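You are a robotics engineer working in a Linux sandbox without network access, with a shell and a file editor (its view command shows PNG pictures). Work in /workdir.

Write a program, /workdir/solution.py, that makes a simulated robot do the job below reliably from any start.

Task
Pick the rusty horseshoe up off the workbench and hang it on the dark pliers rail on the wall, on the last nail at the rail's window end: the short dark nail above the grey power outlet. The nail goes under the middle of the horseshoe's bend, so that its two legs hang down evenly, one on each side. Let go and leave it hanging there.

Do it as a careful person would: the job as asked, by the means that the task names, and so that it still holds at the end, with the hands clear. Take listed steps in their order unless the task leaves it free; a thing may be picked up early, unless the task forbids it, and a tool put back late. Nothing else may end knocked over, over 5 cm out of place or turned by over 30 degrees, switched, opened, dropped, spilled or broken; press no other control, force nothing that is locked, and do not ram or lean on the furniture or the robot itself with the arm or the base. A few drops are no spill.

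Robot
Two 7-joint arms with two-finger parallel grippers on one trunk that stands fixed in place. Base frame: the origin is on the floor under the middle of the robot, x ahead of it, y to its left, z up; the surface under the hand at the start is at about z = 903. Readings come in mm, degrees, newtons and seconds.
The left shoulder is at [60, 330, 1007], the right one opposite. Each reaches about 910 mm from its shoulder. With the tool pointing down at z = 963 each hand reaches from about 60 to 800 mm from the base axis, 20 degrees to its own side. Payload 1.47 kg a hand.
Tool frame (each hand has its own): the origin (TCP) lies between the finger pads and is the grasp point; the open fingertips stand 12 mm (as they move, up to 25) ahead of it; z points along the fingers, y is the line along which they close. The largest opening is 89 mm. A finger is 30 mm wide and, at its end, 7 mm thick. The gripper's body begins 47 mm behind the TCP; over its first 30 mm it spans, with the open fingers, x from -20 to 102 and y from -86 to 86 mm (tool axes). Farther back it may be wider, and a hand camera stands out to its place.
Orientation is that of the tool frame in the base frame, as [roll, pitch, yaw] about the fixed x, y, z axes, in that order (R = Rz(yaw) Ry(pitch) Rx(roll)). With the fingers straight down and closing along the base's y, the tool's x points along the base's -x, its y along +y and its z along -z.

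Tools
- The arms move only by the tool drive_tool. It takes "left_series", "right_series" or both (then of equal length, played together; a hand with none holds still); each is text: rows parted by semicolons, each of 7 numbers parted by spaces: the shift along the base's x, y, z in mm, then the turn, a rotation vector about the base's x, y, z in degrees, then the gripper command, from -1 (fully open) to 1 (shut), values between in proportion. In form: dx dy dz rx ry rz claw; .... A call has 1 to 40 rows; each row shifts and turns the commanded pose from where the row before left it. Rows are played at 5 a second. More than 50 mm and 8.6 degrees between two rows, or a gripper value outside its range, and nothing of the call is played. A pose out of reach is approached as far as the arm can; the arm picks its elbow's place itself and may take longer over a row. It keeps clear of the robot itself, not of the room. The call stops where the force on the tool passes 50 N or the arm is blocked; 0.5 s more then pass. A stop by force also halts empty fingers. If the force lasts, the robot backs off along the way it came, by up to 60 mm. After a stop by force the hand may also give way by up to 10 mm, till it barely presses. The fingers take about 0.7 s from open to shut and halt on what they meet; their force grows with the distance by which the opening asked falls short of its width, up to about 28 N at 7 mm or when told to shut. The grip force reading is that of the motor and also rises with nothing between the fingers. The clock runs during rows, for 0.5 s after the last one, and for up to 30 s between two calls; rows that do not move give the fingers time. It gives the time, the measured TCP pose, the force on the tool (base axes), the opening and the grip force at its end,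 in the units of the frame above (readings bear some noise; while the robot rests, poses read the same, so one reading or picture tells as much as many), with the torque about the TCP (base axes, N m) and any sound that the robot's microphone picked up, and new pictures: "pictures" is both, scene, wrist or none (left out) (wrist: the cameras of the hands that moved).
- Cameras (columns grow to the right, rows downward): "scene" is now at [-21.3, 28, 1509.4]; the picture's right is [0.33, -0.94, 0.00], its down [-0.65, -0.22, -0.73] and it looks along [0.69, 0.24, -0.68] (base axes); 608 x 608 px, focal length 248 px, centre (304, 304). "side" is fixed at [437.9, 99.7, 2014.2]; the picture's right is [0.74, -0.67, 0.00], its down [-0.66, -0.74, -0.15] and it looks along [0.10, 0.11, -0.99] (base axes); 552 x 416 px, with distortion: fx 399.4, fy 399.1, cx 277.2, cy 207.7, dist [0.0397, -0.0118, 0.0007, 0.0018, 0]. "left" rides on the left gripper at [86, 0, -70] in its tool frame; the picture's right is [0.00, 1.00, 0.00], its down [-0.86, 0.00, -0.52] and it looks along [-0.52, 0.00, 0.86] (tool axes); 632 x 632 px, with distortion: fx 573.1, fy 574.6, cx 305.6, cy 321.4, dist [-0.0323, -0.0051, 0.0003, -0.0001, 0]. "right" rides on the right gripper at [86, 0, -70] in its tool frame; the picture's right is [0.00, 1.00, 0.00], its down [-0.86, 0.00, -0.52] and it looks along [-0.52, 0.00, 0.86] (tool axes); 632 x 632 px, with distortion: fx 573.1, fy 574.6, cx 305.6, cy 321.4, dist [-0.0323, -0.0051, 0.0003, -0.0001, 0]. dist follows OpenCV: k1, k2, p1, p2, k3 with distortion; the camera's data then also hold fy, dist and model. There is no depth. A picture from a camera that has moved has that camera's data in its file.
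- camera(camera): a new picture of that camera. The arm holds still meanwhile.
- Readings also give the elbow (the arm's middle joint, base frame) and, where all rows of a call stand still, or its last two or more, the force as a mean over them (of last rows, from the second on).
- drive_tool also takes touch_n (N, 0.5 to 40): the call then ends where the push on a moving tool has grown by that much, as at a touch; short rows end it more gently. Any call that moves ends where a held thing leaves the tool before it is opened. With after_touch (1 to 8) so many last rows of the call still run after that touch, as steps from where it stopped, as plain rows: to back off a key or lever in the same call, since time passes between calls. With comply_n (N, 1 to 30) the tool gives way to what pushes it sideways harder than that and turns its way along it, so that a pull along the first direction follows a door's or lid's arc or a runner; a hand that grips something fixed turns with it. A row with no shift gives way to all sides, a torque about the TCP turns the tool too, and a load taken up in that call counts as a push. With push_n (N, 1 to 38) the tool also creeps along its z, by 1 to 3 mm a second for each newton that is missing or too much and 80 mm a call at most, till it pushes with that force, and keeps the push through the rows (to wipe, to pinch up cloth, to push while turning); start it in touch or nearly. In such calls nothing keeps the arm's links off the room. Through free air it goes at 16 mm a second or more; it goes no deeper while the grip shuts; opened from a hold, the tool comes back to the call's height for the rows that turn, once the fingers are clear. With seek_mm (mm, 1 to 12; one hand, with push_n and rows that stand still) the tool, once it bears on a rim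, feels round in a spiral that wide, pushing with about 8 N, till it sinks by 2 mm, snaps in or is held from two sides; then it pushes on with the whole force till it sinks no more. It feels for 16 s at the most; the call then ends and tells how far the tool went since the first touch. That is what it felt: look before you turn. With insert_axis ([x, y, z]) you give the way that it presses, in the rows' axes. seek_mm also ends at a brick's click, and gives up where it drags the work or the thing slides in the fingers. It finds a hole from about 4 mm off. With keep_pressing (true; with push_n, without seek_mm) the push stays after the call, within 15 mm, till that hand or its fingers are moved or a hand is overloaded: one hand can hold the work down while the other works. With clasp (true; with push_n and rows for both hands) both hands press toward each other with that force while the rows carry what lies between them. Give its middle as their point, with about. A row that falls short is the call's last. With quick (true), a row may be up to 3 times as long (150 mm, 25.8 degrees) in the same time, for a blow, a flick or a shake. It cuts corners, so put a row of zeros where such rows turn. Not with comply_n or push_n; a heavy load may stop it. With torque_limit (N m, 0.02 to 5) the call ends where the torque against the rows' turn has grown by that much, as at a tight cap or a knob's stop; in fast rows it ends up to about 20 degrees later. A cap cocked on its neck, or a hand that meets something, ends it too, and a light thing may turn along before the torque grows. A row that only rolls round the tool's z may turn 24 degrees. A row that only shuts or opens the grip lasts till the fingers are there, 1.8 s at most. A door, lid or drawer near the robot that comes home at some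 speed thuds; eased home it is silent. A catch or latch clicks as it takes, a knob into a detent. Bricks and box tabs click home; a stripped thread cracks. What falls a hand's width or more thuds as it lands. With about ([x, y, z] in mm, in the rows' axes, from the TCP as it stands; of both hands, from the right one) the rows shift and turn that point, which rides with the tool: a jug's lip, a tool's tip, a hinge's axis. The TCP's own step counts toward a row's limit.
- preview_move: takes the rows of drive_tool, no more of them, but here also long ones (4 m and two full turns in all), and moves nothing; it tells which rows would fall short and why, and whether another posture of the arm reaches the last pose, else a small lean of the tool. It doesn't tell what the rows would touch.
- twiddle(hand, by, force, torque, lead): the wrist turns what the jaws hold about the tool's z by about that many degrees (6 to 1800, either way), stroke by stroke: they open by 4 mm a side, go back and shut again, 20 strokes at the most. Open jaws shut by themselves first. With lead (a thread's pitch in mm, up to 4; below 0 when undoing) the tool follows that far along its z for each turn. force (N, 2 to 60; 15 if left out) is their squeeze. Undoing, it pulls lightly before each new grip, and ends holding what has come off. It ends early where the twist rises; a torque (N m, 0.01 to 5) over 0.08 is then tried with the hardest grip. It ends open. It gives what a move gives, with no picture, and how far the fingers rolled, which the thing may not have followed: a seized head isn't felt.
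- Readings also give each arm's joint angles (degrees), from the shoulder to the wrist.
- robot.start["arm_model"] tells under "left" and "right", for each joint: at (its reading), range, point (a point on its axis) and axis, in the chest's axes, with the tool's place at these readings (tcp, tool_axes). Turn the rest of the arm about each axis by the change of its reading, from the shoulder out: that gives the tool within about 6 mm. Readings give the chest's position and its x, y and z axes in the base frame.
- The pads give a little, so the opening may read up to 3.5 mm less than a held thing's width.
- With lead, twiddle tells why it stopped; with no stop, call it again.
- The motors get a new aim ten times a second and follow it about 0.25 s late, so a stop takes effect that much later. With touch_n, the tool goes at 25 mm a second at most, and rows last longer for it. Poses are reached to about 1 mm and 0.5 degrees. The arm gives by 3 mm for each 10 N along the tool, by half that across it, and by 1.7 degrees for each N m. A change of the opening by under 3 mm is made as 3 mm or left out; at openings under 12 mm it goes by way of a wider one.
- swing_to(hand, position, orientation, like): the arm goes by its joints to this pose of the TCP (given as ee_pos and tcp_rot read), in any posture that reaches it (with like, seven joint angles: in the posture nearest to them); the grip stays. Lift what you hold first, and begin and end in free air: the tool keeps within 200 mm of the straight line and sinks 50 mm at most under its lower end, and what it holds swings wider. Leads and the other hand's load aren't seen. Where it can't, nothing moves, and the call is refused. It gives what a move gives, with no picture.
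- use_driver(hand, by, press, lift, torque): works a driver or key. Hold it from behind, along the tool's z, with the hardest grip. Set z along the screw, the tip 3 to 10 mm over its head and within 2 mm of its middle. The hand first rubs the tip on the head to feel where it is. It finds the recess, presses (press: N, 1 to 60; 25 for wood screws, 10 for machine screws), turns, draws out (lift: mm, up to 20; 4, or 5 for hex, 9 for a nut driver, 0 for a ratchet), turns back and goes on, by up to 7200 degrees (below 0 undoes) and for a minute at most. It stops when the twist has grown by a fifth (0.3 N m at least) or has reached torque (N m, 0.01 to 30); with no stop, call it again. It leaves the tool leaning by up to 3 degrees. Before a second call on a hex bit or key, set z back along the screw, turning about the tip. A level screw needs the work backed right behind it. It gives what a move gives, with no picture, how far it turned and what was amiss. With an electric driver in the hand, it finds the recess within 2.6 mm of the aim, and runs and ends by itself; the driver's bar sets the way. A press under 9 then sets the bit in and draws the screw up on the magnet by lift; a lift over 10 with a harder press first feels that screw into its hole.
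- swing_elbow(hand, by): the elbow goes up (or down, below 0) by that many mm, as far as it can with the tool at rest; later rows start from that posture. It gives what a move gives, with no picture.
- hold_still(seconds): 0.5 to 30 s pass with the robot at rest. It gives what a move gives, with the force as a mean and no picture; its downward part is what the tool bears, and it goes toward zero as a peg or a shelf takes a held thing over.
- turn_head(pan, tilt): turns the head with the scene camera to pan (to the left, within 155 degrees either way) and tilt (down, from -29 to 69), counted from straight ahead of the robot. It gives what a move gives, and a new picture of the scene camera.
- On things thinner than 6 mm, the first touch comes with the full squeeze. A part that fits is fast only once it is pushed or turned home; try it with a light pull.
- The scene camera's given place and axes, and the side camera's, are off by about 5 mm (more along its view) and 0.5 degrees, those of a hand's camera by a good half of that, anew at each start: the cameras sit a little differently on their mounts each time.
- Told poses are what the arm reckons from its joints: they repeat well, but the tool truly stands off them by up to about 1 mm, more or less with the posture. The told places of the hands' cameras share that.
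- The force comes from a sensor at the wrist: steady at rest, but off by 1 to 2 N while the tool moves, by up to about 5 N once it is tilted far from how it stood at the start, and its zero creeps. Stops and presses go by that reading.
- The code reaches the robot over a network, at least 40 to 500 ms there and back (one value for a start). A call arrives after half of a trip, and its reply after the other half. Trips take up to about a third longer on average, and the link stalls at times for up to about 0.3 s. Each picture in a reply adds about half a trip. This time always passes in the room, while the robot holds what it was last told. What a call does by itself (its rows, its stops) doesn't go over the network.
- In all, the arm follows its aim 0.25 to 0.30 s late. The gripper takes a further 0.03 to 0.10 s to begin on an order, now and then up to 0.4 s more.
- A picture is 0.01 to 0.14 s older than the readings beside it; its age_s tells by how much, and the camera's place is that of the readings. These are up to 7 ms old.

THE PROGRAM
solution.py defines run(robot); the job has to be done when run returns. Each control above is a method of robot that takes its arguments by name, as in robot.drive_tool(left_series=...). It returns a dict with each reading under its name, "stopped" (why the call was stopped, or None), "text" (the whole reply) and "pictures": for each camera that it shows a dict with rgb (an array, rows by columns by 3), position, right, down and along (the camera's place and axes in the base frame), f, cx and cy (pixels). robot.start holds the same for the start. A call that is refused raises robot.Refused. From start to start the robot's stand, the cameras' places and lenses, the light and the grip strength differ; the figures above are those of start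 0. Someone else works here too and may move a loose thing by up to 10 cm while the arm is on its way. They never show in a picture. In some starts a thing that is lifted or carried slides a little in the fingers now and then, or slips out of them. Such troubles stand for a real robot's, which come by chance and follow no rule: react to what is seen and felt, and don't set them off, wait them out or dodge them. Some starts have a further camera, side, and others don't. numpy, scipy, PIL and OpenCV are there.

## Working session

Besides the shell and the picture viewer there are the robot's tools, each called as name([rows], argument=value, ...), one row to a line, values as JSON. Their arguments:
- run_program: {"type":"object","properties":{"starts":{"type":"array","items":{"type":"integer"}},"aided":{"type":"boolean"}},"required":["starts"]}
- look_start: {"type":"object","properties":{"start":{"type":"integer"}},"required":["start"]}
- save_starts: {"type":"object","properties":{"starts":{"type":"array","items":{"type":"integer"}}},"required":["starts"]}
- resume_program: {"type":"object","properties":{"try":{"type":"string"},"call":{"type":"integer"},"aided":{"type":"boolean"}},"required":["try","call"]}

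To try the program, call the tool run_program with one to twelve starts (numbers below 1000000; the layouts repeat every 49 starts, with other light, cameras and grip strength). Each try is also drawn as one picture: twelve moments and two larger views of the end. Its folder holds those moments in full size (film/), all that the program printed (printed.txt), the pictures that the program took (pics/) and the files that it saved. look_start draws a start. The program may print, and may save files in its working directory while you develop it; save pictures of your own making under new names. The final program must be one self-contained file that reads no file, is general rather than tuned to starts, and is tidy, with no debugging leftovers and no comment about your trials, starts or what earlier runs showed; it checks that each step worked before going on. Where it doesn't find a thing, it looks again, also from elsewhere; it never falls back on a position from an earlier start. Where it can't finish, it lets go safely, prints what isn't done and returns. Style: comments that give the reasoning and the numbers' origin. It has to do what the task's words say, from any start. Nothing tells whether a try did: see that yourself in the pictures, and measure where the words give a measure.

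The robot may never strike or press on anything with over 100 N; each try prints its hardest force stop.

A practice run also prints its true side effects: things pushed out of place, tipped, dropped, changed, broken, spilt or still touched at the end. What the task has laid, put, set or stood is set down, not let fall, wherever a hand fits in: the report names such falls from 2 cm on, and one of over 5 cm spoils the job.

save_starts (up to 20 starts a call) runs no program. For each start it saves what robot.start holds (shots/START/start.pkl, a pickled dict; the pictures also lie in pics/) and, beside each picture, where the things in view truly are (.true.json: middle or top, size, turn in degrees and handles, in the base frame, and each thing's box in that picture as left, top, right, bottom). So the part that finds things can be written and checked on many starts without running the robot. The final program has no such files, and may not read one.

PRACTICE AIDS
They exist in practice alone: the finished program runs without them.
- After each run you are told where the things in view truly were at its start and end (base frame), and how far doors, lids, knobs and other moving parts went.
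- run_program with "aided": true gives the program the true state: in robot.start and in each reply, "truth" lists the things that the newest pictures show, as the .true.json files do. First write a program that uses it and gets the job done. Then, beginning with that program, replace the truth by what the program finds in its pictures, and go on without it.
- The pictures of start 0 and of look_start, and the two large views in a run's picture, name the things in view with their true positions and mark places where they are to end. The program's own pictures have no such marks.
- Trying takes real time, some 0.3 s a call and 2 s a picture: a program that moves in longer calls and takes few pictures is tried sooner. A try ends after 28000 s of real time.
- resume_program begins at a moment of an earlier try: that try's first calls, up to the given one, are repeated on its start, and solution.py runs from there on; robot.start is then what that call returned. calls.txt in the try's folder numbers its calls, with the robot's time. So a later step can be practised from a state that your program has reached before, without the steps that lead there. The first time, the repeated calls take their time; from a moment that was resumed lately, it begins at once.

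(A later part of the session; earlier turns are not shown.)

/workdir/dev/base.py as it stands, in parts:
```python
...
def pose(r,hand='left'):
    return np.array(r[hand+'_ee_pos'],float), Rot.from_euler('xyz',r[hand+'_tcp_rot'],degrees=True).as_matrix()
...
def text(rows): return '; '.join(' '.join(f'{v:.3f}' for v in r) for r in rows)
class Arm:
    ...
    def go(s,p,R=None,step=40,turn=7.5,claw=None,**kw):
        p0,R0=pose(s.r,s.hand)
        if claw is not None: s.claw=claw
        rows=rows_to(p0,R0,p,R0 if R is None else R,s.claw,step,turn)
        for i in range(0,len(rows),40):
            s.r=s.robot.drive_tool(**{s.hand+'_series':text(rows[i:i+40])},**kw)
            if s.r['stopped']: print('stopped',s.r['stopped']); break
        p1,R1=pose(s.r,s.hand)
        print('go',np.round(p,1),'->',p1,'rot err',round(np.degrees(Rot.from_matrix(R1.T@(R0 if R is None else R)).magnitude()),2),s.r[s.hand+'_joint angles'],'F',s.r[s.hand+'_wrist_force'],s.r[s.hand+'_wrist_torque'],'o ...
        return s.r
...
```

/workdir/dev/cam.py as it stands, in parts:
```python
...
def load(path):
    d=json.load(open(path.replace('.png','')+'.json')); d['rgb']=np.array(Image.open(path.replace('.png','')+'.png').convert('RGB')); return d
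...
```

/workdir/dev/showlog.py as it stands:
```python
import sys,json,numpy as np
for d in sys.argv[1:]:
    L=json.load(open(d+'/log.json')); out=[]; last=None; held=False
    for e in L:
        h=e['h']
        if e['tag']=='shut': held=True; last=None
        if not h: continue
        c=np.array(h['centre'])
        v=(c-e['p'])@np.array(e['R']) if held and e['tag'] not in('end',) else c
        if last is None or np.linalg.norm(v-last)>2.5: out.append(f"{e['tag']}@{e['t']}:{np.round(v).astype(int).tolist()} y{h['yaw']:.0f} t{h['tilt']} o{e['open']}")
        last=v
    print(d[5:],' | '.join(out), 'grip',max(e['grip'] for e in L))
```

```bash
cd /workdir; python3 dev/showlog.py $(for i in 1 2 3 4 5 6 7 8 9 10 11 12; do echo runs/006_start$i; done); python3 - <<'E'
import json
for s in (1,2,8,12):
    print(s)
    for e in json.load(open(f'/workdir/runs/006_start{s}/log.json')):
        if s==1 or e['tag'] in ('lift','carry','upright'): print(' ',e['tag'],e['t'],[round(x) for x in e['j']],[round(x) for x in e['elbow']],e['F'],e['open'],e['stop'] and e['stop'][:90])
E
```

```text
006_start1 over@9.8:[365, 98, 907] y-90 t0 o88.7 | shut@41.3:[2, 53, 22] y-92 t0 o20.0 | end@71.0:[880, 150, 1171] y-93 t90 o88.7 grip 28.4
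006_start2 over@9.2:[365, 148, 907] y-90 t0 o88.8 | shut@40.9:[2, 53, 22] y-92 t0 o19.9 | carry@46.6:[1, 53, 26] y-92 t3 o19.9 | upright@52.8:[-221, 192, 169] y-121 t0 o0.0 grip 28.3
006_start3 over@8.8:[365, 198, 907] y-90 t0 o88.7 | shut@36.7:[2, 54, 22] y-91 t0 o20.4 | upright@48.0:[4, 51, 27] y-45 t89 o20.1 | over nail@54.1:[4, 53, 25] y-30 t88 o20.1 | open@60.5:[3, 52, 25] y-173 t91 o31.6 | end@64.9:[885, 250, 1171] y-173 t91 o88.4 grip 28.3
006_start4 over@8.4:[365, 98, 907] y-90 t0 o88.8 | shut@34.4:[2, 52, 22] y-91 t0 o20.5 | end@58.6:[882, 150, 1171] y-10 t90 o88.3 grip 28.2
006_start5 over@8.8:[365, 148, 907] y-90 t0 o88.9 | shut@37.4:[2, 53, 22] y-92 t0 o19.9 | lift@39.6:[1, 53, 27] y-92 t4 o19.9 | over nail@53.9:[3, 53, 24] y-66 t89 o19.9 | open@57.6:[-6, 55, 24] y-90 t90 o31.6 | end@62.0:[883, 201, 1173] y-90 t90 o88.5 grip 23.6
006_start6 over@9.1:[365, 198, 907] y-90 t0 o88.7 | shut@36.7:[3, 53, 22] y-92 t0 o20.0 | end@66.4:[880, 250, 1171] y-111 t90 o88.4 grip 28.5
006_start7 over@8.9:[365, 98, 907] y-90 t0 o88.8 | shut@39.6:[2, 53, 22] y-92 t0 o20.0 | upright@51.5:[-1, 54, 30] y-43 t86 o20.0 | over nail@57.7:[-13, 59, 31] y-91 t90 o0.0 | seated@63.8:[9, 51, 24] y157 t92 o0.0 | end@70.8:[884, 150, 1172] y-158 t92 o88.8 grip 28.5
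006_start8 over@9.5:[365, 148, 907] y-90 t0 o88.7 | shut@40.6:[2, 53, 23] y-91 t0 o19.9 | lift@42.9:[0, 46, 83] y-92 t0 o0.0 | carry@45.7:[140, 43, 213] y-92 t0 o0.0 | upright@51.9:[-212, 237, -329] y-92 t0 o0.0 grip 21.8
006_start9 over@9.3:[365, 198, 907] y-90 t0 o88.7 | shut@34.1:[2, 53, 22] y-92 t0 o20.1 | end@59.1:[880, 250, 1171] y-94 t90 o88.4 grip 28.6
006_start10 over@9.4:[365, 98, 907] y-90 t0 o88.9 | shut@41.1:[2, 53, 22] y-91 t0 o20.5 | end@71.8:[881, 150, 1171] y-27 t90 o88.5 grip 28.3
006_start11 over@9.1:[365, 148, 907] y-90 t0 o88.9 | shut@39.7:[2, 53, 23] y-91 t0 o19.9 | lift@41.6:[3, 53, 66] y-91 t0 o0.0 | carry@44.6:[141, 51, 213] y-91 t0 o0.0 | upright@50.8:[-209, 238, -336] y-91 t0 o0.0 grip 25.8
006_start12 over@10.0:[365, 198, 907] y-90 t0 o88.8 | shut@43.2:[2, 53, 22] y-91 t0 o20.0 | carry@47.4:[31, 46, 131] y-87 t4 o0.0 | upright@54.0:[-218, 216, -314] y-87 t4 o0.0 grip 26.9
1
  over 9.8 [13, -20, -3, 138, 0, -39, -18] [9, 345, 1300] [-2.2, 0.6, 1.3] 88.7 None
  over 11.7 [9, -14, 16, 135, 24, -45, -34] [36, 319, 1303] [-1.4, 1.2, 1.2] 88.7 None
  over 13.4 [8, -11, 9, 145, 10, -56, -22] [56, 322, 1305] [-1.5, 1.2, 1.3] 88.7 None
  close 16.1 [18, 28, 4, 92, 38, -37, -65] [235, 269, 1240] [-1.5, 1.2, 0.5] 88.7 None
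  close 18.0 [28, 32, -4, 77, 56, -30, -81] [238, 238, 1227] [-1.6, 1.4, 0.7] 88.7 None
  close 19.7 [32, 39, -5, 72, 58, -34, -81] [253, 214, 1202] [-1.7, 1.1, 0.8] 88.7 None
  close 22.5 [19, 29, -1, 83, 42, -28, -69] [237, 270, 1239] [-1.9, 1.3, 0.5] 88.7 None
  high 30.1 [136, 18, -115, 89, 16, 98, -99] [44, 249, 1293] [0.0, 0.1, 0.3] 88.7 None
  mid 32.4 [149, 34, -126, 118, 27, 85, -106] [-38, 221, 1266] [0.0, 0.0, 0.3] 88.7 None
  low 34.3 [136, 23, -108, 123, 24, 67, -104] [21, 224, 1282] [-0.1, 0.3, 0.3] 44.4 None
  down 38.9 [135, 22, -104, 128, 25, 60, -105] [26, 223, 1283] [-0.2, -0.1, 0.3] 44.4 None
  shut 41.3 [135, 22, -104, 128, 25, 60, -105] [26, 223, 1283] [1.5, -1.5, 0.9] 20.0 None
  lift 43.9 [139, 26, -112, 121, 25, 70, -106] [10, 222, 1280] [-0.6, 0.2, -2.8] 20.0 None
  carry 46.9 [130, 15, -122, 99, 13, 88, -115] [63, 264, 1297] [-0.3, -0.3, -2.7] 20.0 None
  upright 53.2 [92, 50, -96, 103, 155, 12, -138] [104, 108, 1201] [-1.7, 1.2, -2.7] 20.0 None
  front 55.8 [63, 53, -77, 75, 150, 7, -130] [215, 137, 1173] [-1.8, 1.4, -2.2] 20.0 None
  over nail 59.7 [46, 55, -61, 55, 137, -1, -123] [270, 178, 1153] [-1.4, 1.2, -2.2] 20.0 None
  seated 63.9 [48, 57, -66, 57, 142, 1, -124] [268, 170, 1147] [-1.7, 1.2, -1.3] 20.0 stopped in row 14 (left hand): the force on the tool changed by as much as was asked; the 
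  open 66.1 [48, 57, -66, 57, 142, 1, -124] [268, 170, 1147] [-2.0, 1.0, 0.8] 31.6 None
  end 71.0 [85, 52, -90, 91, 154, 6, -134] [134, 106, 1188] [-1.6, 1.0, 0.6] 88.7 None
2
  lift 43.5 [98, -28, -58, 126, -24, 71, -70] [120, 434, 1280] [0.5, -0.1, -2.3] 19.9 None
  carry 46.6 [96, -29, -63, 100, -26, 94, -88] [119, 448, 1274] [-0.4, 0.1, -2.8] 19.9 None
  upright 52.8 [17, 4, -4, 124, 18, -36, -48] [132, 312, 1295] [-0.3, -1.3, -1.3] 0.0 stopped in row 25 (left hand): the held thing left the tool; the commanded pose is now the
8
  lift 42.9 [98, -27, -58, 126, -24, 71, -70] [119, 433, 1280] [0.1, 0.0, 0.4] 0.0 stopped in row 6 (left hand): the held thing left the tool; the commanded pose is now the 
  carry 45.7 [94, -28, -63, 100, -25, 93, -88] [115, 444, 1276] [0.2, -0.2, 0.1] 0.0 None
  upright 51.9 [22, 8, -8, 121, 24, -41, -48] [147, 302, 1290] [0.1, 0.0, -0.3] 0.0 None
12
  lift 45.6 [9, -18, 14, 131, 4, 66, -101] [17, 324, 1301] [-0.1, -0.2, -2.9] 20.0 None
  carry 47.4 [6, -17, 8, 122, 2, 75, -108] [24, 326, 1303] [0.1, -0.1, -0.3] 0.0 stopped in row 4 (left hand): the held thing left the tool; the commanded pose is now the 
  upright 54.0 [-86, -25, 81, 108, 164, 17, -170] [103, 211, 1276] [-0.9, 1.2, 0.8] 0.0 None
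```

```bash
cd /workdir; for s in 8 11 5; do sed -n 18,32p runs/006_start$s/calls.txt | tr '\n' ';'; echo; done
sed -e "s/^        print('go'.*$/        pass/" -e "s/print('stopped',s.r\['stopped'\]); //" dev/base.py > dev/quiet.py; cp solution.py dev/aided1.py
cat dev/quiet.py > solution.py; cat >> solution.py <<'E'
def thing(r,name):
    return next((t for t in r['truth'] if t['name']==name),None)
def claw_for(mm): return 1-2*mm/88.8
def run(robot):
    a=Arm(robot); a.r=robot.hold_still(seconds=0.5)
    out=open('out.txt','w')
    def snap(tag):
        r=robot.camera(camera='left'); h=thing(r,'horseshoe'); p,R=pose(a.r)
        print(tag,a.r['time_s'],p,h and (np.round((np.array(h['centre'])-p)@R,1),h['tilt']),a.r['left_opening'],a.r['left_gripper_force'],a.r['left_wrist_force'],a.r['stopped'] and a.r['stopped'][:70],file=out,flush=True)
    p,R=pose(a.r); p[2]=935
    a.go(p,claw=claw_for(34)); p[2]=920
    a.go(p,R,step=1.5,touch_n=4); snap('touch')
    a.claw=1; a.r=robot.drive_tool(left_series=text([[0]*6+[1]]*3)); snap('shut')
    pg,Rg=pose(a.r)
    for dz in (4,10,20,40,60,100,150):
        a.go(pg+[0,0,dz],Rg,step=10); snap(f'lift{dz}')
        if a.r['left_opening']<10: break
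E
```

```text
18 30.7 s drive_tool;19 30.9 s camera;20 32.4 s drive_tool;21 32.6 s camera;22 34.1 s drive_tool;23 34.3 s camera;24 37.4 s drive_tool;25 38.4 s drive_tool;26 38.7 s camera;27 40.6 s drive_tool;28 40.9 s camera;29 42.9 s drive_tool;30 43.1 s camera;31 45.7 s drive_tool;32 46.0 s camera;
18 28.8 s drive_tool;19 29.0 s camera;20 30.5 s drive_tool;21 30.8 s camera;22 32.3 s drive_tool;23 32.5 s camera;24 35.7 s drive_tool;25 37.5 s drive_tool;26 37.8 s camera;27 39.7 s drive_tool;28 39.9 s camera;29 41.6 s drive_tool;30 41.9 s camera;31 44.6 s drive_tool;32 44.9 s camera;
18 27.8 s drive_tool;19 27.9 s camera;20 29.6 s drive_tool;21 29.7 s camera;22 31.3 s drive_tool;23 31.5 s camera;24 34.5 s drive_tool;25 35.4 s drive_tool;26 35.6 s camera;27 37.4 s drive_tool;28 37.6 s camera;29 39.6 s drive_tool;30 39.8 s camera;31 42.3 s drive_tool;32 42.4 s camera;
```

resume_program(try="006_start8", call=23, aided=true)

```text
start 8: the program ran to its end; ended at 47 s after 14 calls; force stops 0; side effects: none; picture: runs/007_start8/film.png
truly, at the start (base frame, mm): horseshoe middle [365.0, 148.0, 907.0], turned -90.0 degrees; pincers nail top [884.0, 200.0, 1215.0], turned -90.0 degrees; jar lid middle [558.0, -141.0, 999.0], turned -90.0 degrees; rivet box middle [344.0, -17.0, 922.0], turned -94.0 degrees; flashlight button middle [534.0, 55.0, 953.0], slid to -0.0 (shut 0.0, open 3.0); flashlight middle [526.0, 22.0, 927.0], turned -104.0 degrees; jar middle [558.0, -141.0, 953.0], turned -90.0 degrees; jar lid middle [638.0, -66.0, 974.0], turned -90.0 degrees; jar middle [638.0, -66.0, 940.0], turned -90.0 degrees; rubber glove middle [382.0, 350.0, 915.0]
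truly, at the end (base frame, mm): horseshoe middle [370.0, 149.0, 907.0], turned -92.0 degrees; pincers nail top [884.0, 200.0, 1215.0], turned -90.0 degrees; flashlight button middle [534.0, 55.0, 953.0], slid to -0.0 (shut 0.0, open 3.0); flashlight middle [526.0, 22.0, 927.0], turned -104.0 degrees; rivet box middle [344.0, -17.0, 922.0], turned -94.0 degrees; rubber glove middle [382.0, 350.0, 915.0]; jar lid middle [638.0, -66.0, 974.0], turned -90.0 degrees; jar middle [638.0, -66.0, 940.0], turned -90.0 degrees; jar middle [558.0, -141.0, 953.0], turned -90.0 degrees; jar lid middle [558.0, -141.0, 999.0], turned -90.0 degrees; rubber glove middle [602.0, 379.0, 916.0]; wooden dowel middle [688.0, 396.0, 909.0], turned -94.0 degrees; started nail middle [556.0, -400.0, 969.0], slid to 0.0 (shut 0.0, open 22.0); sander dust bag middle [315.0, 238.0, 564.0]
truly, parts that move: flashlight button slides from 0 (shut) to 3 (open) mm: -0 at the start, -0 to -0 on the way, -0 at the end; purple pliers jaw turns from 0 (shut) to 28 (open) degrees: 0 at the start, 0 to 0 on the way, 0 at the end; third grey pliers jaw turns from 0 (shut) to 28 (open) degrees: 0 at the start, 0 to 0 on the way, 0 at the end; second red pliers jaw turns from 0 (shut) to 28 (open) degrees: 0.2 at the start, 0.2 to 0.2 on the way, 0.2 at the end; started nail slides from 0 (shut) to 22 (open) mm: 0 at the start, 0 to 0 on the way, 0 at the end
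```

resume_program(try="006_start11", call=23, aided=true)

```text
start 11: the program ran to its end; ended at 44 s after 10 calls; force stops 0; side effects: none; picture: runs/008_start11/film.png
truly, at the start (base frame, mm): horseshoe middle [365.0, 148.0, 907.0], turned -90.0 degrees; pincers nail top [884.0, 200.0, 1215.0], turned -90.0 degrees; jar lid middle [558.0, -141.0, 999.0], turned -90.0 degrees; rivet box middle [344.0, -17.0, 922.0], turned -94.0 degrees; flashlight button middle [534.0, 55.0, 953.0], slid to -0.0 (shut 0.0, open 3.0); flashlight middle [526.0, 22.0, 927.0], turned -104.0 degrees; jar middle [558.0, -141.0, 953.0], turned -90.0 degrees; jar lid middle [638.0, -66.0, 974.0], turned -90.0 degrees; rubber glove middle [382.0, 350.0, 915.0]; jar middle [638.0, -66.0, 940.0], turned -90.0 degrees
truly, at the end (base frame, mm): horseshoe middle [365.0, 150.0, 907.0], turned -91.0 degrees; pincers nail top [884.0, 200.0, 1215.0], turned -90.0 degrees; flashlight middle [526.0, 22.0, 927.0], turned -104.0 degrees; rivet box middle [344.0, -17.0, 922.0], turned -94.0 degrees; rubber glove middle [382.0, 350.0, 915.0]; jar middle [638.0, -66.0, 940.0], turned -90.0 degrees; jar lid middle [638.0, -66.0, 974.0], turned -90.0 degrees; jar middle [558.0, -141.0, 953.0], turned -90.0 degrees; jar lid middle [558.0, -141.0, 999.0], turned -90.0 degrees; rubber glove middle [602.0, 379.0, 916.0]; wooden dowel middle [688.0, 396.0, 909.0], turned -94.0 degrees; sander dust bag middle [315.0, 238.0, 564.0]; started nail middle [556.0, -400.0, 969.0], slid to 0.0 (shut 0.0, open 22.0)
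truly, parts that move: flashlight button slides from 0 (shut) to 3 (open) mm: -0 at the start, -0 to -0 on the way, -0 at the end; purple pliers jaw turns from 0 (shut) to 28 (open) degrees: 0 at the start, 0 to 0 on the way, 0 at the end; third grey pliers jaw turns from 0 (shut) to 28 (open) degrees: 0 at the start, 0 to 0 on the way, 0 at the end; second blue pliers jaw turns from 0 (shut) to 28 (open) degrees: 0.3 at the start, 0.3 to 0.3 on the way, 0.3 at the end; started nail slides from 0 (shut) to 22 (open) mm: 0 at the start, 0 to 0 on the way, 0 at the end
```

```bash
cd /workdir; for d in $(ls -d runs/* | tail -2); do echo $d; cat $d/out.txt; done
```

```text
runs/007_start8
touch 38.8 [411.2 124.7 928.6] (array([ 3.5, 51.6, 21.6]), 0) 34.0 0.0 [-0.1, 0.0, 0.9] stopped in row 7 (left hand): the force on the tool changed by as much
shut 40.7 [411.7 124.6 929.2] (array([ 2. , 53.2, 22.1]), 0) 19.9 21.9 [0.5, -0.3, 2.7] None
lift4 42.0 [411.  124.9 930.8] (array([ 1.5, 53.8, 21.6]), 0) 19.9 21.9 [0.0, 0.2, -2.9] None
lift10 43.4 [412.3 124.6 941.4] (array([ 1.4, 54.3, 22. ]), 0) 19.9 21.4 [0.3, -0.3, -2.3] None
lift20 44.8 [411.  124.3 948.3] (array([ 1.9, 53.4, 21.6]), 0) 19.9 21.5 [0.0, -0.3, -2.8] None
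lift40 46.7 [411.5 124.6 969.8] (array([ 0.1, 48.1, 62.8]), 0) 0.0 16.9 [0.0, -0.3, -0.1] stopped in row 3 (left hand): the held thing left the tool; the comman
runs/008_start11
touch 37.8 [410.7 125.1 927.8] (array([ 3.6, 51. , 20.7]), 0) 33.9 0.3 [-0.2, 0.5, 0.7] stopped in row 8 (left hand): the force on the tool changed by as much
shut 40.0 [410.8 124.8 928.8] (array([ 2.1, 53.1, 21.7]), 0) 19.9 25.6 [-0.8, 0.2, 2.6] None
lift4 41.4 [410.5 125.2 930.4] (array([ 2.4, 52.8, 21.1]), 0) 19.9 25.4 [-0.3, 0.0, -2.8] None
lift10 43.2 [411.  124.9 940.2] (array([ 1.8, 52.1, 33.6]), 0) 0.0 20.6 [0.1, 0.2, -0.2] stopped in row 1 (left hand): the held thing left the tool; the comman
```

```bash
cd /workdir; cat dev/quiet.py > solution.py; cat >> solution.py <<'E'
def thing(r,name):
    return next((t for t in r['truth'] if t['name']==name),None)
def claw_for(mm): return 1-2*mm/88.8
def run(robot):
    a=Arm(robot); a.r=robot.hold_still(seconds=0.5)
    out=open('out.txt','w')
    def snap(tag):
        r=robot.camera(camera='left'); h=thing(r,'horseshoe'); p,R=pose(a.r)
        print(tag,a.r['time_s'],p,h and (np.round((np.array(h['centre'])-p)@R,1),h['tilt']),a.r['left_opening'],a.r['left_gripper_force'],a.r['left_wrist_force'],a.r['stopped'] and a.r['stopped'][:70],file=out,flush=True)
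        return h
    G=np.array([[0.515,0.857,0],[0.857,-0.515,0],[0,0,-1]]).T; G=Rot.from_matrix(G).as_matrix()
    g=np.array([-45.7,23.4,0])
    def frame(h):
        c=np.array(h['centre']); y=math.radians(h['yaw'])
        w=np.array([math.cos(y),math.sin(y),0]); n=np.array([0,0,1.]); u=np.cross(w,n); return c,np.c_[u,w,n]
    for k in range(2):
        c,H=frame(snap('look')); R=H@G; p=c+H@g
        a.go(p+[0,0,50],R,claw=claw_for(34)); a.go(p+[0,0,30],R)
        a.go(p+[0,0,12],R,step=1.5,touch_n=4); snap('touch')
        a.claw=1; a.r=robot.drive_tool(left_series=text([[0]*6+[1]]*3)); snap('shut')
        pg,Rg=pose(a.r)
        a.go(pg+[0,0,60],Rg,step=10); snap('lift')
        for amp in (20,45,80,140):
            if a.r['left_opening']<10: break
            a.r=robot.drive_tool(left_series=text([[0,0,amp,0,0,0,1],[0]*6+[1],[0,0,-amp,0,0,0,1],[0]*6+[1]]*3),quick=True); snap(f'shake{amp}')
        else:
            a.r=robot.hold_still(seconds=20); snap('wait')
            for j in range(2):
                a.go(pg+[100,0,60],Rg,step=20); a.go(pg+[0,0,60],Rg,step=20); snap('carry')
            break
E
```

```text
(no output)
```

resume_program(try="006_start8", call=30, aided=true)

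```text
start 8: the program ran to its end; ended at 65 s after 19 calls; force stops 0; side effects: none; picture: runs/009_start8/film.png
truly, at the start (base frame, mm): horseshoe middle [365.0, 148.0, 907.0], turned -90.0 degrees; pincers nail top [884.0, 200.0, 1215.0], turned -90.0 degrees; jar lid middle [558.0, -141.0, 999.0], turned -90.0 degrees; rivet box middle [344.0, -17.0, 922.0], turned -94.0 degrees; flashlight button middle [534.0, 55.0, 953.0], slid to -0.0 (shut 0.0, open 3.0); flashlight middle [526.0, 22.0, 927.0], turned -104.0 degrees; jar middle [558.0, -141.0, 953.0], turned -90.0 degrees; jar lid middle [638.0, -66.0, 974.0], turned -90.0 degrees; jar middle [638.0, -66.0, 940.0], turned -90.0 degrees; rubber glove middle [382.0, 350.0, 915.0]
truly, at the end (base frame, mm): horseshoe middle [368.0, 148.0, 907.0], turned -95.0 degrees; pincers nail top [884.0, 200.0, 1215.0], turned -90.0 degrees; flashlight button middle [534.0, 55.0, 953.0], slid to -0.0 (shut 0.0, open 3.0); flashlight middle [526.0, 22.0, 927.0], turned -104.0 degrees; rivet box middle [344.0, -17.0, 922.0], turned -94.0 degrees; rubber glove middle [382.0, 350.0, 915.0]; jar lid middle [638.0, -66.0, 974.0], turned -90.0 degrees; jar middle [638.0, -66.0, 940.0], turned -90.0 degrees; jar lid middle [558.0, -141.0, 999.0], turned -90.0 degrees; jar middle [558.0, -141.0, 953.0], turned -90.0 degrees; rubber glove middle [602.0, 379.0, 916.0]; wooden dowel middle [688.0, 396.0, 909.0], turned -94.0 degrees; started nail middle [556.0, -400.0, 969.0], slid to 0.0 (shut 0.0, open 22.0); sander dust bag middle [315.0, 238.0, 564.0]
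truly, parts that move: flashlight button slides from 0 (shut) to 3 (open) mm: -0 at the start, -0 to -0 on the way, -0 at the end; started nail slides from 0 (shut) to 22 (open) mm: 0 at the start, 0 to 0 on the way, 0 at the end
```

```bash
cd /workdir; for d in $(ls -d runs/* | tail -1); do echo $d; cat $d/out.txt; done
```

```text
runs/009_start8
look 44.7 [410.5 124.3 989.7] (array([ 0.9, 53.7, 22.6]), 0) 19.9 21.3 [0.2, -0.1, -2.8] None
touch 50.6 [410.1 126.8 979.2] (array([ 4.9, 51.5, 72.1]), 0) 33.6 0.0 [0.0, 0.0, 0.1] None
shut 52.5 [410.1 126.8 979.3] (array([ 4.9, 51.6, 72.1]), 0) 0.0 18.2 [0.1, 0.0, -0.1] None
lift 54.8 [ 410.   126.8 1039.2] (array([  4.9,  51.7, 132. ]), 0) 0.0 17.9 [0.1, -0.4, 0.3] None
look 54.8 [ 410.   126.8 1039.2] (array([  4.9,  51.7, 132. ]), 0) 0.0 17.9 [0.1, -0.4, 0.3] None
touch 60.5 [408.8 124.9 928.4] (array([ 3.3, 51.3, 21.2]), 0) 34.0 0.1 [-0.1, -0.3, 0.3] stopped in row 8 (left hand): the force on the tool changed by as much
shut 62.5 [409.3 124.5 929.2] (array([ 2.1, 54. , 21.8]), 0) 19.9 21.3 [1.5, -1.2, 2.1] None
lift 64.7 [408.3 124.8 988.5] (array([ 2.5, 46.9, 81.3]), 0) 0.0 18.0 [0.1, 0.3, -0.3] stopped in row 6 (left hand): the held thing left the tool; the comman
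```

```bash
cd /workdir; python3 - <<'E'
s=open('solution.py').read()
s=s[:s.index('    for k in range(2):')]+'''    for claw in (claw_for(18.5),1):
        c,H=frame(snap('look')); R=H@G; p=c+H@g
        a.go(p+[0,0,50],R,claw=claw_for(34)); a.go(p+[0,0,30],R)
        a.go(p+[0,0,12],R,step=1.5,touch_n=4); snap('touch')
        a.claw=claw; a.r=robot.drive_tool(left_series=text([[0]*6+[claw]]*3)); snap('shut')
        pg,Rg=pose(a.r)
        a.go(pg+[0,0,60],Rg,step=10); snap('lift')
        for amp in (10,20,45,80,140):
            if a.r['left_opening']<19: break
            a.r=robot.drive_tool(left_series=text([[0,0,amp,0,0,0,claw],[0]*6+[claw],[0,0,-amp,0,0,0,claw],[0]*6+[claw]]*3),quick=True); snap(f'shake{amp}')
        a.go(pg+[0,0,3],Rg,step=10,touch_n=5); a.go(pg+[0,0,3],Rg,claw=claw_for(40)); a.go(pg+[0,0,60],Rg)
'''
open('solution.py','w').write(s)
E
```

```text
(no output)
```

resume_program(try="006_start4", call=23, aided=true)

```text
start 4: the program ran to its end; ended at 95 s after 45 calls; force stops 0; side effects: none; picture: runs/010_start4/film.png
truly, at the start (base frame, mm): horseshoe middle [365.0, 98.0, 907.0], turned -90.0 degrees; pincers nail top [884.0, 150.0, 1215.0], turned -90.0 degrees; rivet box middle [344.0, -67.0, 922.0], turned -94.0 degrees; rubber glove middle [382.0, 300.0, 915.0]; jar lid middle [558.0, -191.0, 999.0], turned -90.0 degrees; flashlight button middle [534.0, 5.0, 953.0], slid to -0.0 (shut 0.0, open 3.0); flashlight middle [526.0, -28.0, 927.0], turned -104.0 degrees; jar middle [558.0, -191.0, 953.0], turned -90.0 degrees
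truly, at the end (base frame, mm): horseshoe middle [375.0, 121.0, 907.0], turned -93.0 degrees; pincers nail top [884.0, 150.0, 1215.0], turned -90.0 degrees; flashlight button middle [534.0, 5.0, 953.0], slid to -0.0 (shut 0.0, open 3.0); flashlight middle [526.0, -28.0, 927.0], turned -104.0 degrees; rivet box middle [344.0, -67.0, 922.0], turned -94.0 degrees; rubber glove middle [382.0, 300.0, 915.0]; jar lid middle [638.0, -116.0, 974.0], turned -90.0 degrees; jar middle [638.0, -116.0, 940.0], turned -90.0 degrees; rubber glove middle [602.0, 329.0, 916.0]; jar lid middle [558.0, -191.0, 999.0], turned -90.0 degrees; jar middle [558.0, -191.0, 953.0], turned -90.0 degrees; wooden dowel middle [688.0, 346.0, 909.0], turned -94.0 degrees; started nail middle [556.0, -450.0, 969.0], slid to 0.0 (shut 0.0, open 22.0); sander dust bag middle [315.0, 188.0, 564.0]
truly, parts that move: flashlight button slides from 0 (shut) to 3 (open) mm: -0 at the start, -0 to -0 on the way, -0 at the end; purple pliers jaw turns from 0 (shut) to 28 (open) degrees: 0 at the start, 0 to 0 on the way, 0 at the end; third grey pliers jaw turns from 0 (shut) to 28 (open) degrees: 0 at the start, 0 to 0 on the way, 0 at the end; started nail slides from 0 (shut) to 22 (open) mm: 0 at the start, 0 to 0 on the way, 0 at the end
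```

```bash
cd /workdir; for d in $(ls -d runs/* | tail -1); do echo $d; cat $d/out.txt; done
```

```text
runs/010_start4
look 30.1 [410.7  75.1 962.6] (array([ 4. , 50.9, 55.6]), 0) 44.0 0.0 [-0.2, 0.1, -0.2] None
touch 34.7 [410.6  74.4 927.7] (array([ 3.6, 51.3, 20.5]), 0) 34.3 0.1 [-0.2, 0.3, 0.5] stopped in row 9 (left hand): the force on the tool changed by as much
shut 36.2 [411.1  74.3 928.7] (array([ 1.8, 52.9, 21.4]), 0) 20.0 18.1 [-1.5, 0.6, 2.7] None
lift 38.3 [410.9  74.6 987.8] (array([ 1.3, 52.9, 21.8]), 0) 20.0 18.7 [-0.4, 0.6, -3.4] None
shake10 41.4 [410.9  74.1 987.6] (array([ 1.8, 52.7, 21.6]), 0) 20.0 18.6 [-0.2, 0.3, -2.9] None
shake20 44.5 [410.5  74.4 987.9] (array([ 2.4, 53. , 21.9]), 1) 20.0 18.8 [-0.5, 0.2, -3.0] None
shake45 47.5 [410.5  74.9 988. ] (array([ 1.9, 53.3, 23. ]), 1) 20.0 18.7 [-0.3, 0.4, -2.9] None
shake80 51.2 [410.8  74.6 987.8] (array([ 2.1, 52.4, 27.7]), 6) 20.5 16.3 [-0.3, 0.3, -3.4] None
shake140 53.1 [ 412.1   70.5 1101.9] (array([-18.6,  59.4, 193.4]), 0) 19.2 0.0 [-0.4, 1.0, 0.2] stopped in row 6 (left hand): the held thing left the tool; the comman
look 62.5 [411.4  75.7 985.2] (array([-15. ,  51.2,  77.9]), 0) 40.0 0.1 [0.0, 0.3, -0.3] None
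touch 66.6 [422.5  93.1 927.8] (array([ 3.4, 51.3, 20.9]), 0) 34.0 0.0 [-0.1, 0.6, 0.3] stopped in row 9 (left hand): the force on the tool changed by as much
shut 68.1 [422.9  92.8 928.6] (array([ 1.7, 52.7, 21.6]), 0) 20.0 28.0 [1.4, -0.8, 1.7] None
lift 70.0 [422.3  93.5 988.1] (array([ 2.4, 52.8, 22. ]), 0) 20.0 27.6 [-0.2, 0.3, -3.3] None
shake10 73.0 [422.5  93.2 987.6] (array([ 2.2, 53.1, 21.5]), 0) 20.0 27.6 [-0.3, 0.3, -3.1] None
shake20 76.1 [422.5  93.3 987.9] (array([ 2.3, 53.1, 21.8]), 0) 20.0 28.2 [-0.3, 0.4, -3.3] None
shake45 79.2 [422.5  93.2 988.3] (array([ 2.2, 53.2, 26.1]), 3) 20.0 28.2 [-0.1, 0.1, -2.9] None
shake80 82.3 [422.9  93.1 987.7] (array([ 1.9, 52.7, 32.5]), 7) 20.0 27.7 [-0.3, 0.2, -3.0] None
shake140 84.0 [ 422.2   92.4 1127. ] (array([ -2.4,  55.9, 219.8]), 0) 0.0 22.0 [-0.5, -0.1, -0.4] stopped in row 6 (left hand): the held thing left the tool; the comman
```

```bash
cd /workdir; cat dev/quiet.py > solution.py; cat >> solution.py <<'E'
def thing(r,name):
    return next((t for t in r['truth'] if t['name']==name),None)
def claw_for(mm): return 1-2*mm/88.8
def run(robot):
    a=Arm(robot); out=open('out.txt','w'); last=[None,0]
    def note(tag):
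        h=thing(a.r,'horseshoe'); p,R=pose(a.r); v=(np.array(h['centre'])-p)@R
        if last[0] is None or np.linalg.norm(v-last[0])>2.2:
            print(f"{tag}@{a.r['time_s']-last[1]:.1f} {np.round(v).astype(int).tolist()} t{h['tilt']} o{a.r['left_opening']} g{a.r['left_gripper_force']}",end=' | ',file=out,flush=True); last[0]=v
        return a.r['left_opening']>15
    G=np.array([[0.515,0.857,0],[0.857,-0.515,0],[0,0,-1]]).T; G=Rot.from_matrix(G).as_matrix()
    g=np.array([-45.7,23.4,0]); Hh=np.array([[0,-1,0],[0,0,1],[-1,0,0.]]).T
    def frame(h):
        c=np.array(h['centre']); y=math.radians(h['yaw'])
        w=np.array([math.cos(y),math.sin(y),0]); n=np.array([0,0,1.]); u=np.cross(w,n); return c,np.c_[u,w,n]
    Arm(robot,'right').go([300,-280,1290])
    h=thing(robot.start,'horseshoe'); y0=h['centre'][1]
    def attempt():
        h=thing(a.r,'horseshoe')
        if h['tilt']>6 or h['centre'][0]>740: print('lies',h,file=out); return True
        c,H=frame(h); R=H@G; p=c+H@g
        a.go(p+[0,0,150],R,claw=claw_for(34)); robot.camera(camera='left'); a.go(p+[0,0,30],R)
        if np.linalg.norm(np.array(thing(a.r,'horseshoe')['centre'])-c)>3: print('moved',thing(a.r,'horseshoe'),file=out); return False
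        a.go(p+[0,0,12],R,step=1.5,touch_n=4)
        a.claw=1; a.r=robot.drive_tool(left_series=text([[0]*6+[1]]*3)); last[0]=None; last[1]=a.r['time_s']; print(file=out); note('shut')
        pg,Rg=pose(a.r)
        a.go(pg+[0,0,50],Rg,step=20)
        if not note('lift'): return False
        q=np.array([600,y0+80,1060])
        a.go(q,Hh@G,step=30,turn=8)
        if not note('upright'): return False
        for k in range(8):
            a.r=robot.hold_still(seconds=1)
            if not note('still'): return False
        for k in range(14):
            a.go(q+[80*((k+1)%2),0,0],Hh@G,step=20)
            if not note('moving'): return False
        print('done',round(a.r['time_s']-last[1]),file=out)
        return True
    for k in range(3):
        if attempt(): break
        print('->',thing(a.r,'horseshoe')['centre'],end=' ',file=out)
    robot.turn_head(pan=-150,tilt=-29)
E
```

```text
(no output)
```

run_program(starts=[2,3,5,7,8,11,12], aided=true)

```text
start 2: the program ran to its end; ended at 54 s after 27 calls; force stops 0; side effects: flashlight tipped; flashlight was pushed out of place; picture: runs/011_start2/film.png
truly, at the start (base frame, mm): horseshoe middle [365.0, 148.0, 907.0], turned -90.0 degrees; pincers nail top [884.0, 200.0, 1215.0], turned -90.0 degrees; rivet box middle [344.0, -17.0, 922.0], turned -94.0 degrees; jar lid middle [558.0, -141.0, 999.0], turned -90.0 degrees; rubber glove middle [382.0, 350.0, 915.0]; flashlight button middle [534.0, 55.0, 953.0], slid to -0.0 (shut 0.0, open 3.0); flashlight middle [526.0, 22.0, 927.0], turned -104.0 degrees; jar middle [558.0, -141.0, 953.0], turned -90.0 degrees; jar lid middle [638.0, -66.0, 974.0], turned -90.0 degrees
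truly, at the end (base frame, mm): horseshoe middle [693.0, 201.0, 914.0], turned 25.0 degrees; pincers nail top [884.0, 200.0, 1215.0], turned -90.0 degrees; rubber glove middle [602.0, 379.0, 916.0]; flashlight button middle [607.0, 35.0, 918.0], slid to -0.0 (shut 0.0, open 3.0); wooden dowel middle [688.0, 396.0, 909.0], turned -94.0 degrees; flashlight middle [575.0, 8.0, 928.0], turned -108.0 degrees; rubber glove middle [382.0, 350.0, 915.0]; soccer ball middle [825.0, 411.0, 1001.0], turned -70.0 degrees; jar lid middle [638.0, -66.0, 974.0], turned -90.0 degrees; jar middle [638.0, -66.0, 940.0], turned -90.0 degrees; work lamp middle [912.0, 115.0, 1209.0], turned -90.0 degrees; jar lid middle [559.0, -142.0, 999.0], turned -92.0 degrees; rivet box middle [344.0, -17.0, 922.0], turned -94.0 degrees; jar middle [559.0, -142.0, 953.0], turned -92.0 degrees; started nail middle [556.0, -400.0, 969.0], slid to 0.0 (shut 0.0, open 22.0)
truly, parts that move: flashlight button slides from 0 (shut) to 3 (open) mm: -0 at the start, -0 to -0 on the way, -0 at the end; purple pliers jaw turns from 0 (shut) to 28 (open) degrees: 0 at the start, 0 to 0 on the way, 0 at the end; third grey pliers jaw turns from 0 (shut) to 28 (open) degrees: 0 at the start, 0 to 0 on the way, 0 at the end; started nail slides from 0 (shut) to 22 (open) mm: 0 at the start, 0 to 0 on the way, 0 at the end

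start 3: the program ran to its end; ended at 56 s after 31 calls; force stops 0; side effects: flashlight tipped; flashlight was pushed out of place; horseshoe is still touched; picture: runs/011_start3/film.png
truly, at the start (base frame, mm): horseshoe middle [365.0, 198.0, 907.0], turned -90.0 degrees; pincers nail top [884.0, 250.0, 1215.0], turned -90.0 degrees; jar lid middle [558.0, -91.0, 999.0], turned -90.0 degrees; rivet box middle [344.0, 33.0, 922.0], turned -94.0 degrees; jar middle [558.0, -91.0, 953.0], turned -90.0 degrees; flashlight button middle [534.0, 105.0, 953.0], slid to -0.0 (shut 0.0, open 3.0); jar lid middle [638.0, -16.0, 974.0], turned -90.0 degrees; flashlight middle [526.0, 72.0, 927.0], turned -104.0 degrees; rubber glove middle [382.0, 400.0, 915.0]; jar middle [638.0, -16.0, 940.0], turned -90.0 degrees
truly, at the end (base frame, mm): horseshoe middle [626.0, 234.0, 1035.0], turned -39.0 degrees; pincers nail top [884.0, 250.0, 1215.0], turned -90.0 degrees; rubber glove middle [602.0, 429.0, 916.0]; wooden dowel middle [688.0, 446.0, 909.0], turned -94.0 degrees; flashlight button middle [607.0, 85.0, 919.0], slid to -0.0 (shut 0.0, open 3.0); flashlight middle [574.0, 58.0, 928.0], turned -108.0 degrees; rubber glove middle [382.0, 400.0, 915.0]; soccer ball middle [825.0, 461.0, 1001.0], turned -70.0 degrees; jar lid middle [638.0, -16.0, 974.0], turned -90.0 degrees; jar middle [638.0, -16.0, 940.0], turned -90.0 degrees; combination pliers middle [890.0, 407.0, 1175.0], turned 77.0 degrees; purple pliers jaw middle [890.0, 427.0, 1170.0], turned to 0.0 degrees (shut 0.0, open 28.0); work lamp middle [912.0, 165.0, 1209.0], turned -90.0 degrees; slip-joint pliers middle [890.0, 492.0, 1173.0], turned 77.0 degrees; jar lid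 middle [559.0, -92.0, 999.0], turned -91.0 degrees; rivet box middle [344.0, 33.0, 922.0], turned -94.0 degrees
truly, parts that move: flashlight button slides from 0 (shut) to 3 (open) mm: -0 at the start, -0 to -0 on the way, -0 at the end; purple pliers jaw turns from 0 (shut) to 28 (open) degrees: 0 at the start, 0 to 0 on the way, 0 at the end; third grey pliers jaw turns from 0 (shut) to 28 (open) degrees: 0 at the start, 0 to 0 on the way, 0 at the end

start 5: the program ran to its end; ended at 56 s after 31 calls; force stops 0; side effects: flashlight tipped; flashlight was pushed out of place; horseshoe is still touched; picture: runs/011_start5/film.png
truly, at the start (base frame, mm): horseshoe middle [365.0, 148.0, 907.0], turned -90.0 degrees; pincers nail top [884.0, 200.0, 1215.0], turned -90.0 degrees; rivet box middle [344.0, -17.0, 922.0], turned -94.0 degrees; jar lid middle [558.0, -141.0, 999.0], turned -90.0 degrees; rubber glove middle [382.0, 350.0, 915.0]; flashlight button middle [534.0, 55.0, 953.0], slid to -0.0 (shut 0.0, open 3.0); jar middle [558.0, -141.0, 953.0], turned -90.0 degrees; flashlight middle [526.0, 22.0, 927.0], turned -104.0 degrees; jar lid middle [638.0, -66.0, 974.0], turned -90.0 degrees
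truly, at the end (base frame, mm): horseshoe middle [626.0, 190.0, 1021.0], turned -10.0 degrees; pincers nail top [884.0, 200.0, 1215.0], turned -90.0 degrees; rubber glove middle [602.0, 379.0, 916.0]; wooden dowel middle [688.0, 396.0, 909.0], turned -94.0 degrees; flashlight middle [575.0, 8.0, 928.0], turned -108.0 degrees; rubber glove middle [382.0, 350.0, 915.0]; soccer ball middle [825.0, 411.0, 1001.0], turned -70.0 degrees; jar lid middle [638.0, -66.0, 974.0], turned -90.0 degrees; jar middle [638.0, -66.0, 940.0], turned -90.0 degrees; combination pliers middle [890.0, 357.0, 1175.0], turned 77.0 degrees; purple pliers jaw middle [890.0, 377.0, 1170.0], turned to 0.0 degrees (shut 0.0, open 28.0); work lamp middle [912.0, 115.0, 1209.0], turned -90.0 degrees; jar lid middle [559.0, -142.0, 999.0], turned -92.0 degrees; slip-joint pliers middle [890.0, 442.0, 1173.0], turned 77.0 degrees; rivet box middle [344.0, -17.0, 922.0], turned -94.0 degrees; third grey pliers jaw middle [890.0, 462.0, 1170.0], turned to 0.0 degrees (shut 0.0, open 28.0)
truly, parts that move: flashlight button slides from 0 (shut) to 3 (open) mm: -0 at the start, -0 to -0 on the way, -0 at the end; purple pliers jaw turns from 0 (shut) to 28 (open) degrees: 0 at the start, 0 to 0 on the way, 0 at the end; third grey pliers jaw turns from 0 (shut) to 28 (open) degrees: 0 at the start, 0 to 0 on the way, 0 at the end

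start 7: the program ran to its end; ended at 59 s after 31 calls; force stops 0; side effects: flashlight tipped; flashlight was pushed out of place; horseshoe is still touched; picture: runs/011_start7/film.png
truly, at the start (base frame, mm): horseshoe middle [365.0, 98.0, 907.0], turned -90.0 degrees; pincers nail top [884.0, 150.0, 1215.0], turned -90.0 degrees; rivet box middle [344.0, -67.0, 922.0], turned -94.0 degrees; rubber glove middle [382.0, 300.0, 915.0]; flashlight button middle [534.0, 5.0, 953.0], slid to -0.0 (shut 0.0, open 3.0); jar lid middle [558.0, -191.0, 999.0], turned -90.0 degrees; flashlight middle [526.0, -28.0, 927.0], turned -104.0 degrees; jar middle [558.0, -191.0, 953.0], turned -90.0 degrees
truly, at the end (base frame, mm): horseshoe middle [615.0, 131.0, 1035.0], turned -109.0 degrees; pincers nail top [884.0, 150.0, 1215.0], turned -90.0 degrees; rubber glove middle [602.0, 329.0, 916.0]; flashlight button middle [607.0, -15.0, 918.0], slid to -0.0 (shut 0.0, open 3.0); wooden dowel middle [688.0, 346.0, 909.0], turned -94.0 degrees; flashlight middle [575.0, -42.0, 928.0], turned -108.0 degrees; rubber glove middle [382.0, 300.0, 915.0]; soccer ball middle [825.0, 361.0, 1001.0], turned -70.0 degrees; jar lid middle [638.0, -116.0, 974.0], turned -90.0 degrees; jar middle [638.0, -116.0, 940.0], turned -90.0 degrees; combination pliers middle [890.0, 307.0, 1175.0], turned 77.0 degrees; purple pliers jaw middle [890.0, 327.0, 1170.0], turned to 0.0 degrees (shut 0.0, open 28.0); work lamp middle [912.0, 65.0, 1209.0], turned -90.0 degrees; slip-joint pliers middle [890.0, 392.0, 1173.0], turned 77.0 degrees; jar lid middle [559.0, -192.0, 999.0], turned -92.0 degrees; rivet box middle [344.0, -67.0, 922.0], turned -94.0 degrees
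truly, parts that move: flashlight button slides from 0 (shut) to 3 (open) mm: -0 at the start, -0 to -0 on the way, -0 at the end; started nail slides from 0 (shut) to 22 (open) mm: 0 at the start, 0 to 0 on the way, 0 at the end; purple pliers jaw turns from 0 (shut) to 28 (open) degrees: 0 at the start, 0 to 0 on the way, 0 at the end; third grey pliers jaw turns from 0 (shut) to 28 (open) degrees: 0 at the start, 0 to 0 on the way, 0 at the end

start 8: the program ran to its end; ended at 58 s after 31 calls; force stops 0; side effects: flashlight tipped; flashlight was pushed out of place; horseshoe is still touched; picture: runs/011_start8/film.png
truly, at the start (base frame, mm): horseshoe middle [365.0, 148.0, 907.0], turned -90.0 degrees; pincers nail top [884.0, 200.0, 1215.0], turned -90.0 degrees; jar lid middle [558.0, -141.0, 999.0], turned -90.0 degrees; rivet box middle [344.0, -17.0, 922.0], turned -94.0 degrees; flashlight button middle [534.0, 55.0, 953.0], slid to -0.0 (shut 0.0, open 3.0); flashlight middle [526.0, 22.0, 927.0], turned -104.0 degrees; jar middle [558.0, -141.0, 953.0], turned -90.0 degrees; jar lid middle [638.0, -66.0, 974.0], turned -90.0 degrees; jar middle [638.0, -66.0, 940.0], turned -90.0 degrees; rubber glove middle [382.0, 350.0, 915.0]
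truly, at the end (base frame, mm): horseshoe middle [618.0, 182.0, 1034.0], turned -116.0 degrees; pincers nail top [884.0, 200.0, 1215.0], turned -90.0 degrees; rubber glove middle [602.0, 379.0, 916.0]; flashlight button middle [607.0, 35.0, 918.0], slid to -0.0 (shut 0.0, open 3.0); wooden dowel middle [688.0, 396.0, 909.0], turned -94.0 degrees; flashlight middle [575.0, 8.0, 928.0], turned -108.0 degrees; rubber glove middle [382.0, 350.0, 915.0]; soccer ball middle [825.0, 411.0, 1001.0], turned -70.0 degrees; jar lid middle [638.0, -66.0, 974.0], turned -90.0 degrees; jar middle [638.0, -66.0, 940.0], turned -90.0 degrees; combination pliers middle [890.0, 357.0, 1175.0], turned 77.0 degrees; purple pliers jaw middle [890.0, 377.0, 1170.0], turned to 0.0 degrees (shut 0.0, open 28.0); work lamp middle [912.0, 115.0, 1209.0], turned -90.0 degrees; slip-joint pliers middle [890.0, 442.0, 1173.0], turned 77.0 degrees; jar lid middle [559.0, -142.0, 999.0], turned -92.0 degrees; rivet box middle [344.0, -17.0, 922.0], turned -94.0 degrees
truly, parts that move: flashlight button slides from 0 (shut) to 3 (open) mm: -0 at the start, -0 to -0 on the way, -0 at the end; purple pliers jaw turns from 0 (shut) to 28 (open) degrees: 0 at the start, 0 to 0 on the way, 0 at the end; third grey pliers jaw turns from 0 (shut) to 28 (open) degrees: 0 at the start, 0 to 0 on the way, 0 at the end

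start 11: the program ran to its end; ended at 68 s after 37 calls; force stops 0; side effects: flashlight tipped; flashlight was pushed out of place; horseshoe is still touched; picture: runs/011_start11/film.png
truly, at the start (base frame, mm): horseshoe middle [365.0, 148.0, 907.0], turned -90.0 degrees; pincers nail top [884.0, 200.0, 1215.0], turned -90.0 degrees; jar lid middle [558.0, -141.0, 999.0], turned -90.0 degrees; rivet box middle [344.0, -17.0, 922.0], turned -94.0 degrees; flashlight button middle [534.0, 55.0, 953.0], slid to -0.0 (shut 0.0, open 3.0); flashlight middle [526.0, 22.0, 927.0], turned -104.0 degrees; jar middle [558.0, -141.0, 953.0], turned -90.0 degrees; jar lid middle [638.0, -66.0, 974.0], turned -90.0 degrees; rubber glove middle [382.0, 350.0, 915.0]; jar middle [638.0, -66.0, 940.0], turned -90.0 degrees
truly, at the end (base frame, mm): horseshoe middle [624.0, 182.0, 1035.0], turned -103.0 degrees; pincers nail top [884.0, 200.0, 1215.0], turned -90.0 degrees; rubber glove middle [602.0, 379.0, 916.0]; wooden dowel middle [688.0, 396.0, 909.0], turned -94.0 degrees; flashlight middle [575.0, 8.0, 928.0], turned -108.0 degrees; rubber glove middle [382.0, 350.0, 915.0]; soccer ball middle [825.0, 411.0, 1001.0], turned -70.0 degrees; jar lid middle [638.0, -66.0, 974.0], turned -90.0 degrees; jar middle [638.0, -66.0, 940.0], turned -90.0 degrees; combination pliers middle [890.0, 357.0, 1175.0], turned 77.0 degrees; purple pliers jaw middle [890.0, 377.0, 1170.0], turned to 0.0 degrees (shut 0.0, open 28.0); work lamp middle [912.0, 115.0, 1209.0], turned -90.0 degrees; slip-joint pliers middle [890.0, 442.0, 1173.0], turned 77.0 degrees; jar lid middle [559.0, -142.0, 999.0], turned -92.0 degrees; rivet box middle [344.0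, -17.0, 922.0], turned -94.0 degrees; third grey pliers jaw middle [890.0, 462.0, 1170.0], turned to 0.0 degrees (shut 0.0, open 28.0)
truly, parts that move: flashlight button slides from 0 (shut) to 3 (open) mm: -0 at the start, -0 to -0 on the way, -0 at the end; purple pliers jaw turns from 0 (shut) to 28 (open) degrees: 0 at the start, 0 to 0 on the way, 0 at the end; third grey pliers jaw turns from 0 (shut) to 28 (open) degrees: 0 at the start, 0 to 0 on the way, 0 at the end

start 12: the program ran to its end; ended at 60 s after 31 calls; force stops 0; side effects: flashlight tipped; flashlight was pushed out of place; horseshoe is still touched; picture: runs/011_start12/film.png
truly, at the start (base frame, mm): horseshoe middle [365.0, 198.0, 907.0], turned -90.0 degrees; pincers nail top [884.0, 250.0, 1215.0], turned -90.0 degrees; jar lid middle [558.0, -91.0, 999.0], turned -90.0 degrees; rivet box middle [344.0, 33.0, 922.0], turned -94.0 degrees; flashlight button middle [534.0, 105.0, 953.0], slid to -0.0 (shut 0.0, open 3.0); jar middle [558.0, -91.0, 953.0], turned -90.0 degrees; jar lid middle [638.0, -16.0, 974.0], turned -90.0 degrees; flashlight middle [526.0, 72.0, 927.0], turned -104.0 degrees; jar middle [638.0, -16.0, 940.0], turned -90.0 degrees
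truly, at the end (base frame, mm): horseshoe middle [618.0, 232.0, 1034.0], turned -101.0 degrees; pincers nail top [884.0, 250.0, 1215.0], turned -90.0 degrees; rubber glove middle [602.0, 429.0, 916.0]; wooden dowel middle [688.0, 446.0, 909.0], turned -94.0 degrees; flashlight middle [575.0, 58.0, 928.0], turned -108.0 degrees; rubber glove middle [382.0, 400.0, 915.0]; soccer ball middle [825.0, 461.0, 1001.0], turned -70.0 degrees; jar lid middle [638.0, -16.0, 974.0], turned -90.0 degrees; jar middle [638.0, -16.0, 940.0], turned -90.0 degrees; combination pliers middle [890.0, 407.0, 1175.0], turned 77.0 degrees; purple pliers jaw middle [890.0, 427.0, 1170.0], turned to 0.0 degrees (shut 0.0, open 28.0); work lamp middle [912.0, 165.0, 1209.0], turned -90.0 degrees; slip-joint pliers middle [890.0, 492.0, 1173.0], turned 77.0 degrees; jar lid middle [559.0, -92.0, 999.0], turned -92.0 degrees; rivet box middle [344.0, 33.0, 922.0], turned -94.0 degrees; third grey pliers jaw middle [890.0, 512.0, 1170.0], turned to 0.0 degrees (shut 0.0, open 28.0)
truly, parts that move: flashlight button slides from 0 (shut) to 3 (open) mm: -0 at the start, -0 to -0 on the way, -0 at the end; purple pliers jaw turns from 0 (shut) to 28 (open) degrees: 0 at the start, 0 to 0 on the way, 0 at the end; third grey pliers jaw turns from 0 (shut) to 28 (open) degrees: 0 at the start, 0 to 0 on the way, 0 at the end
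```

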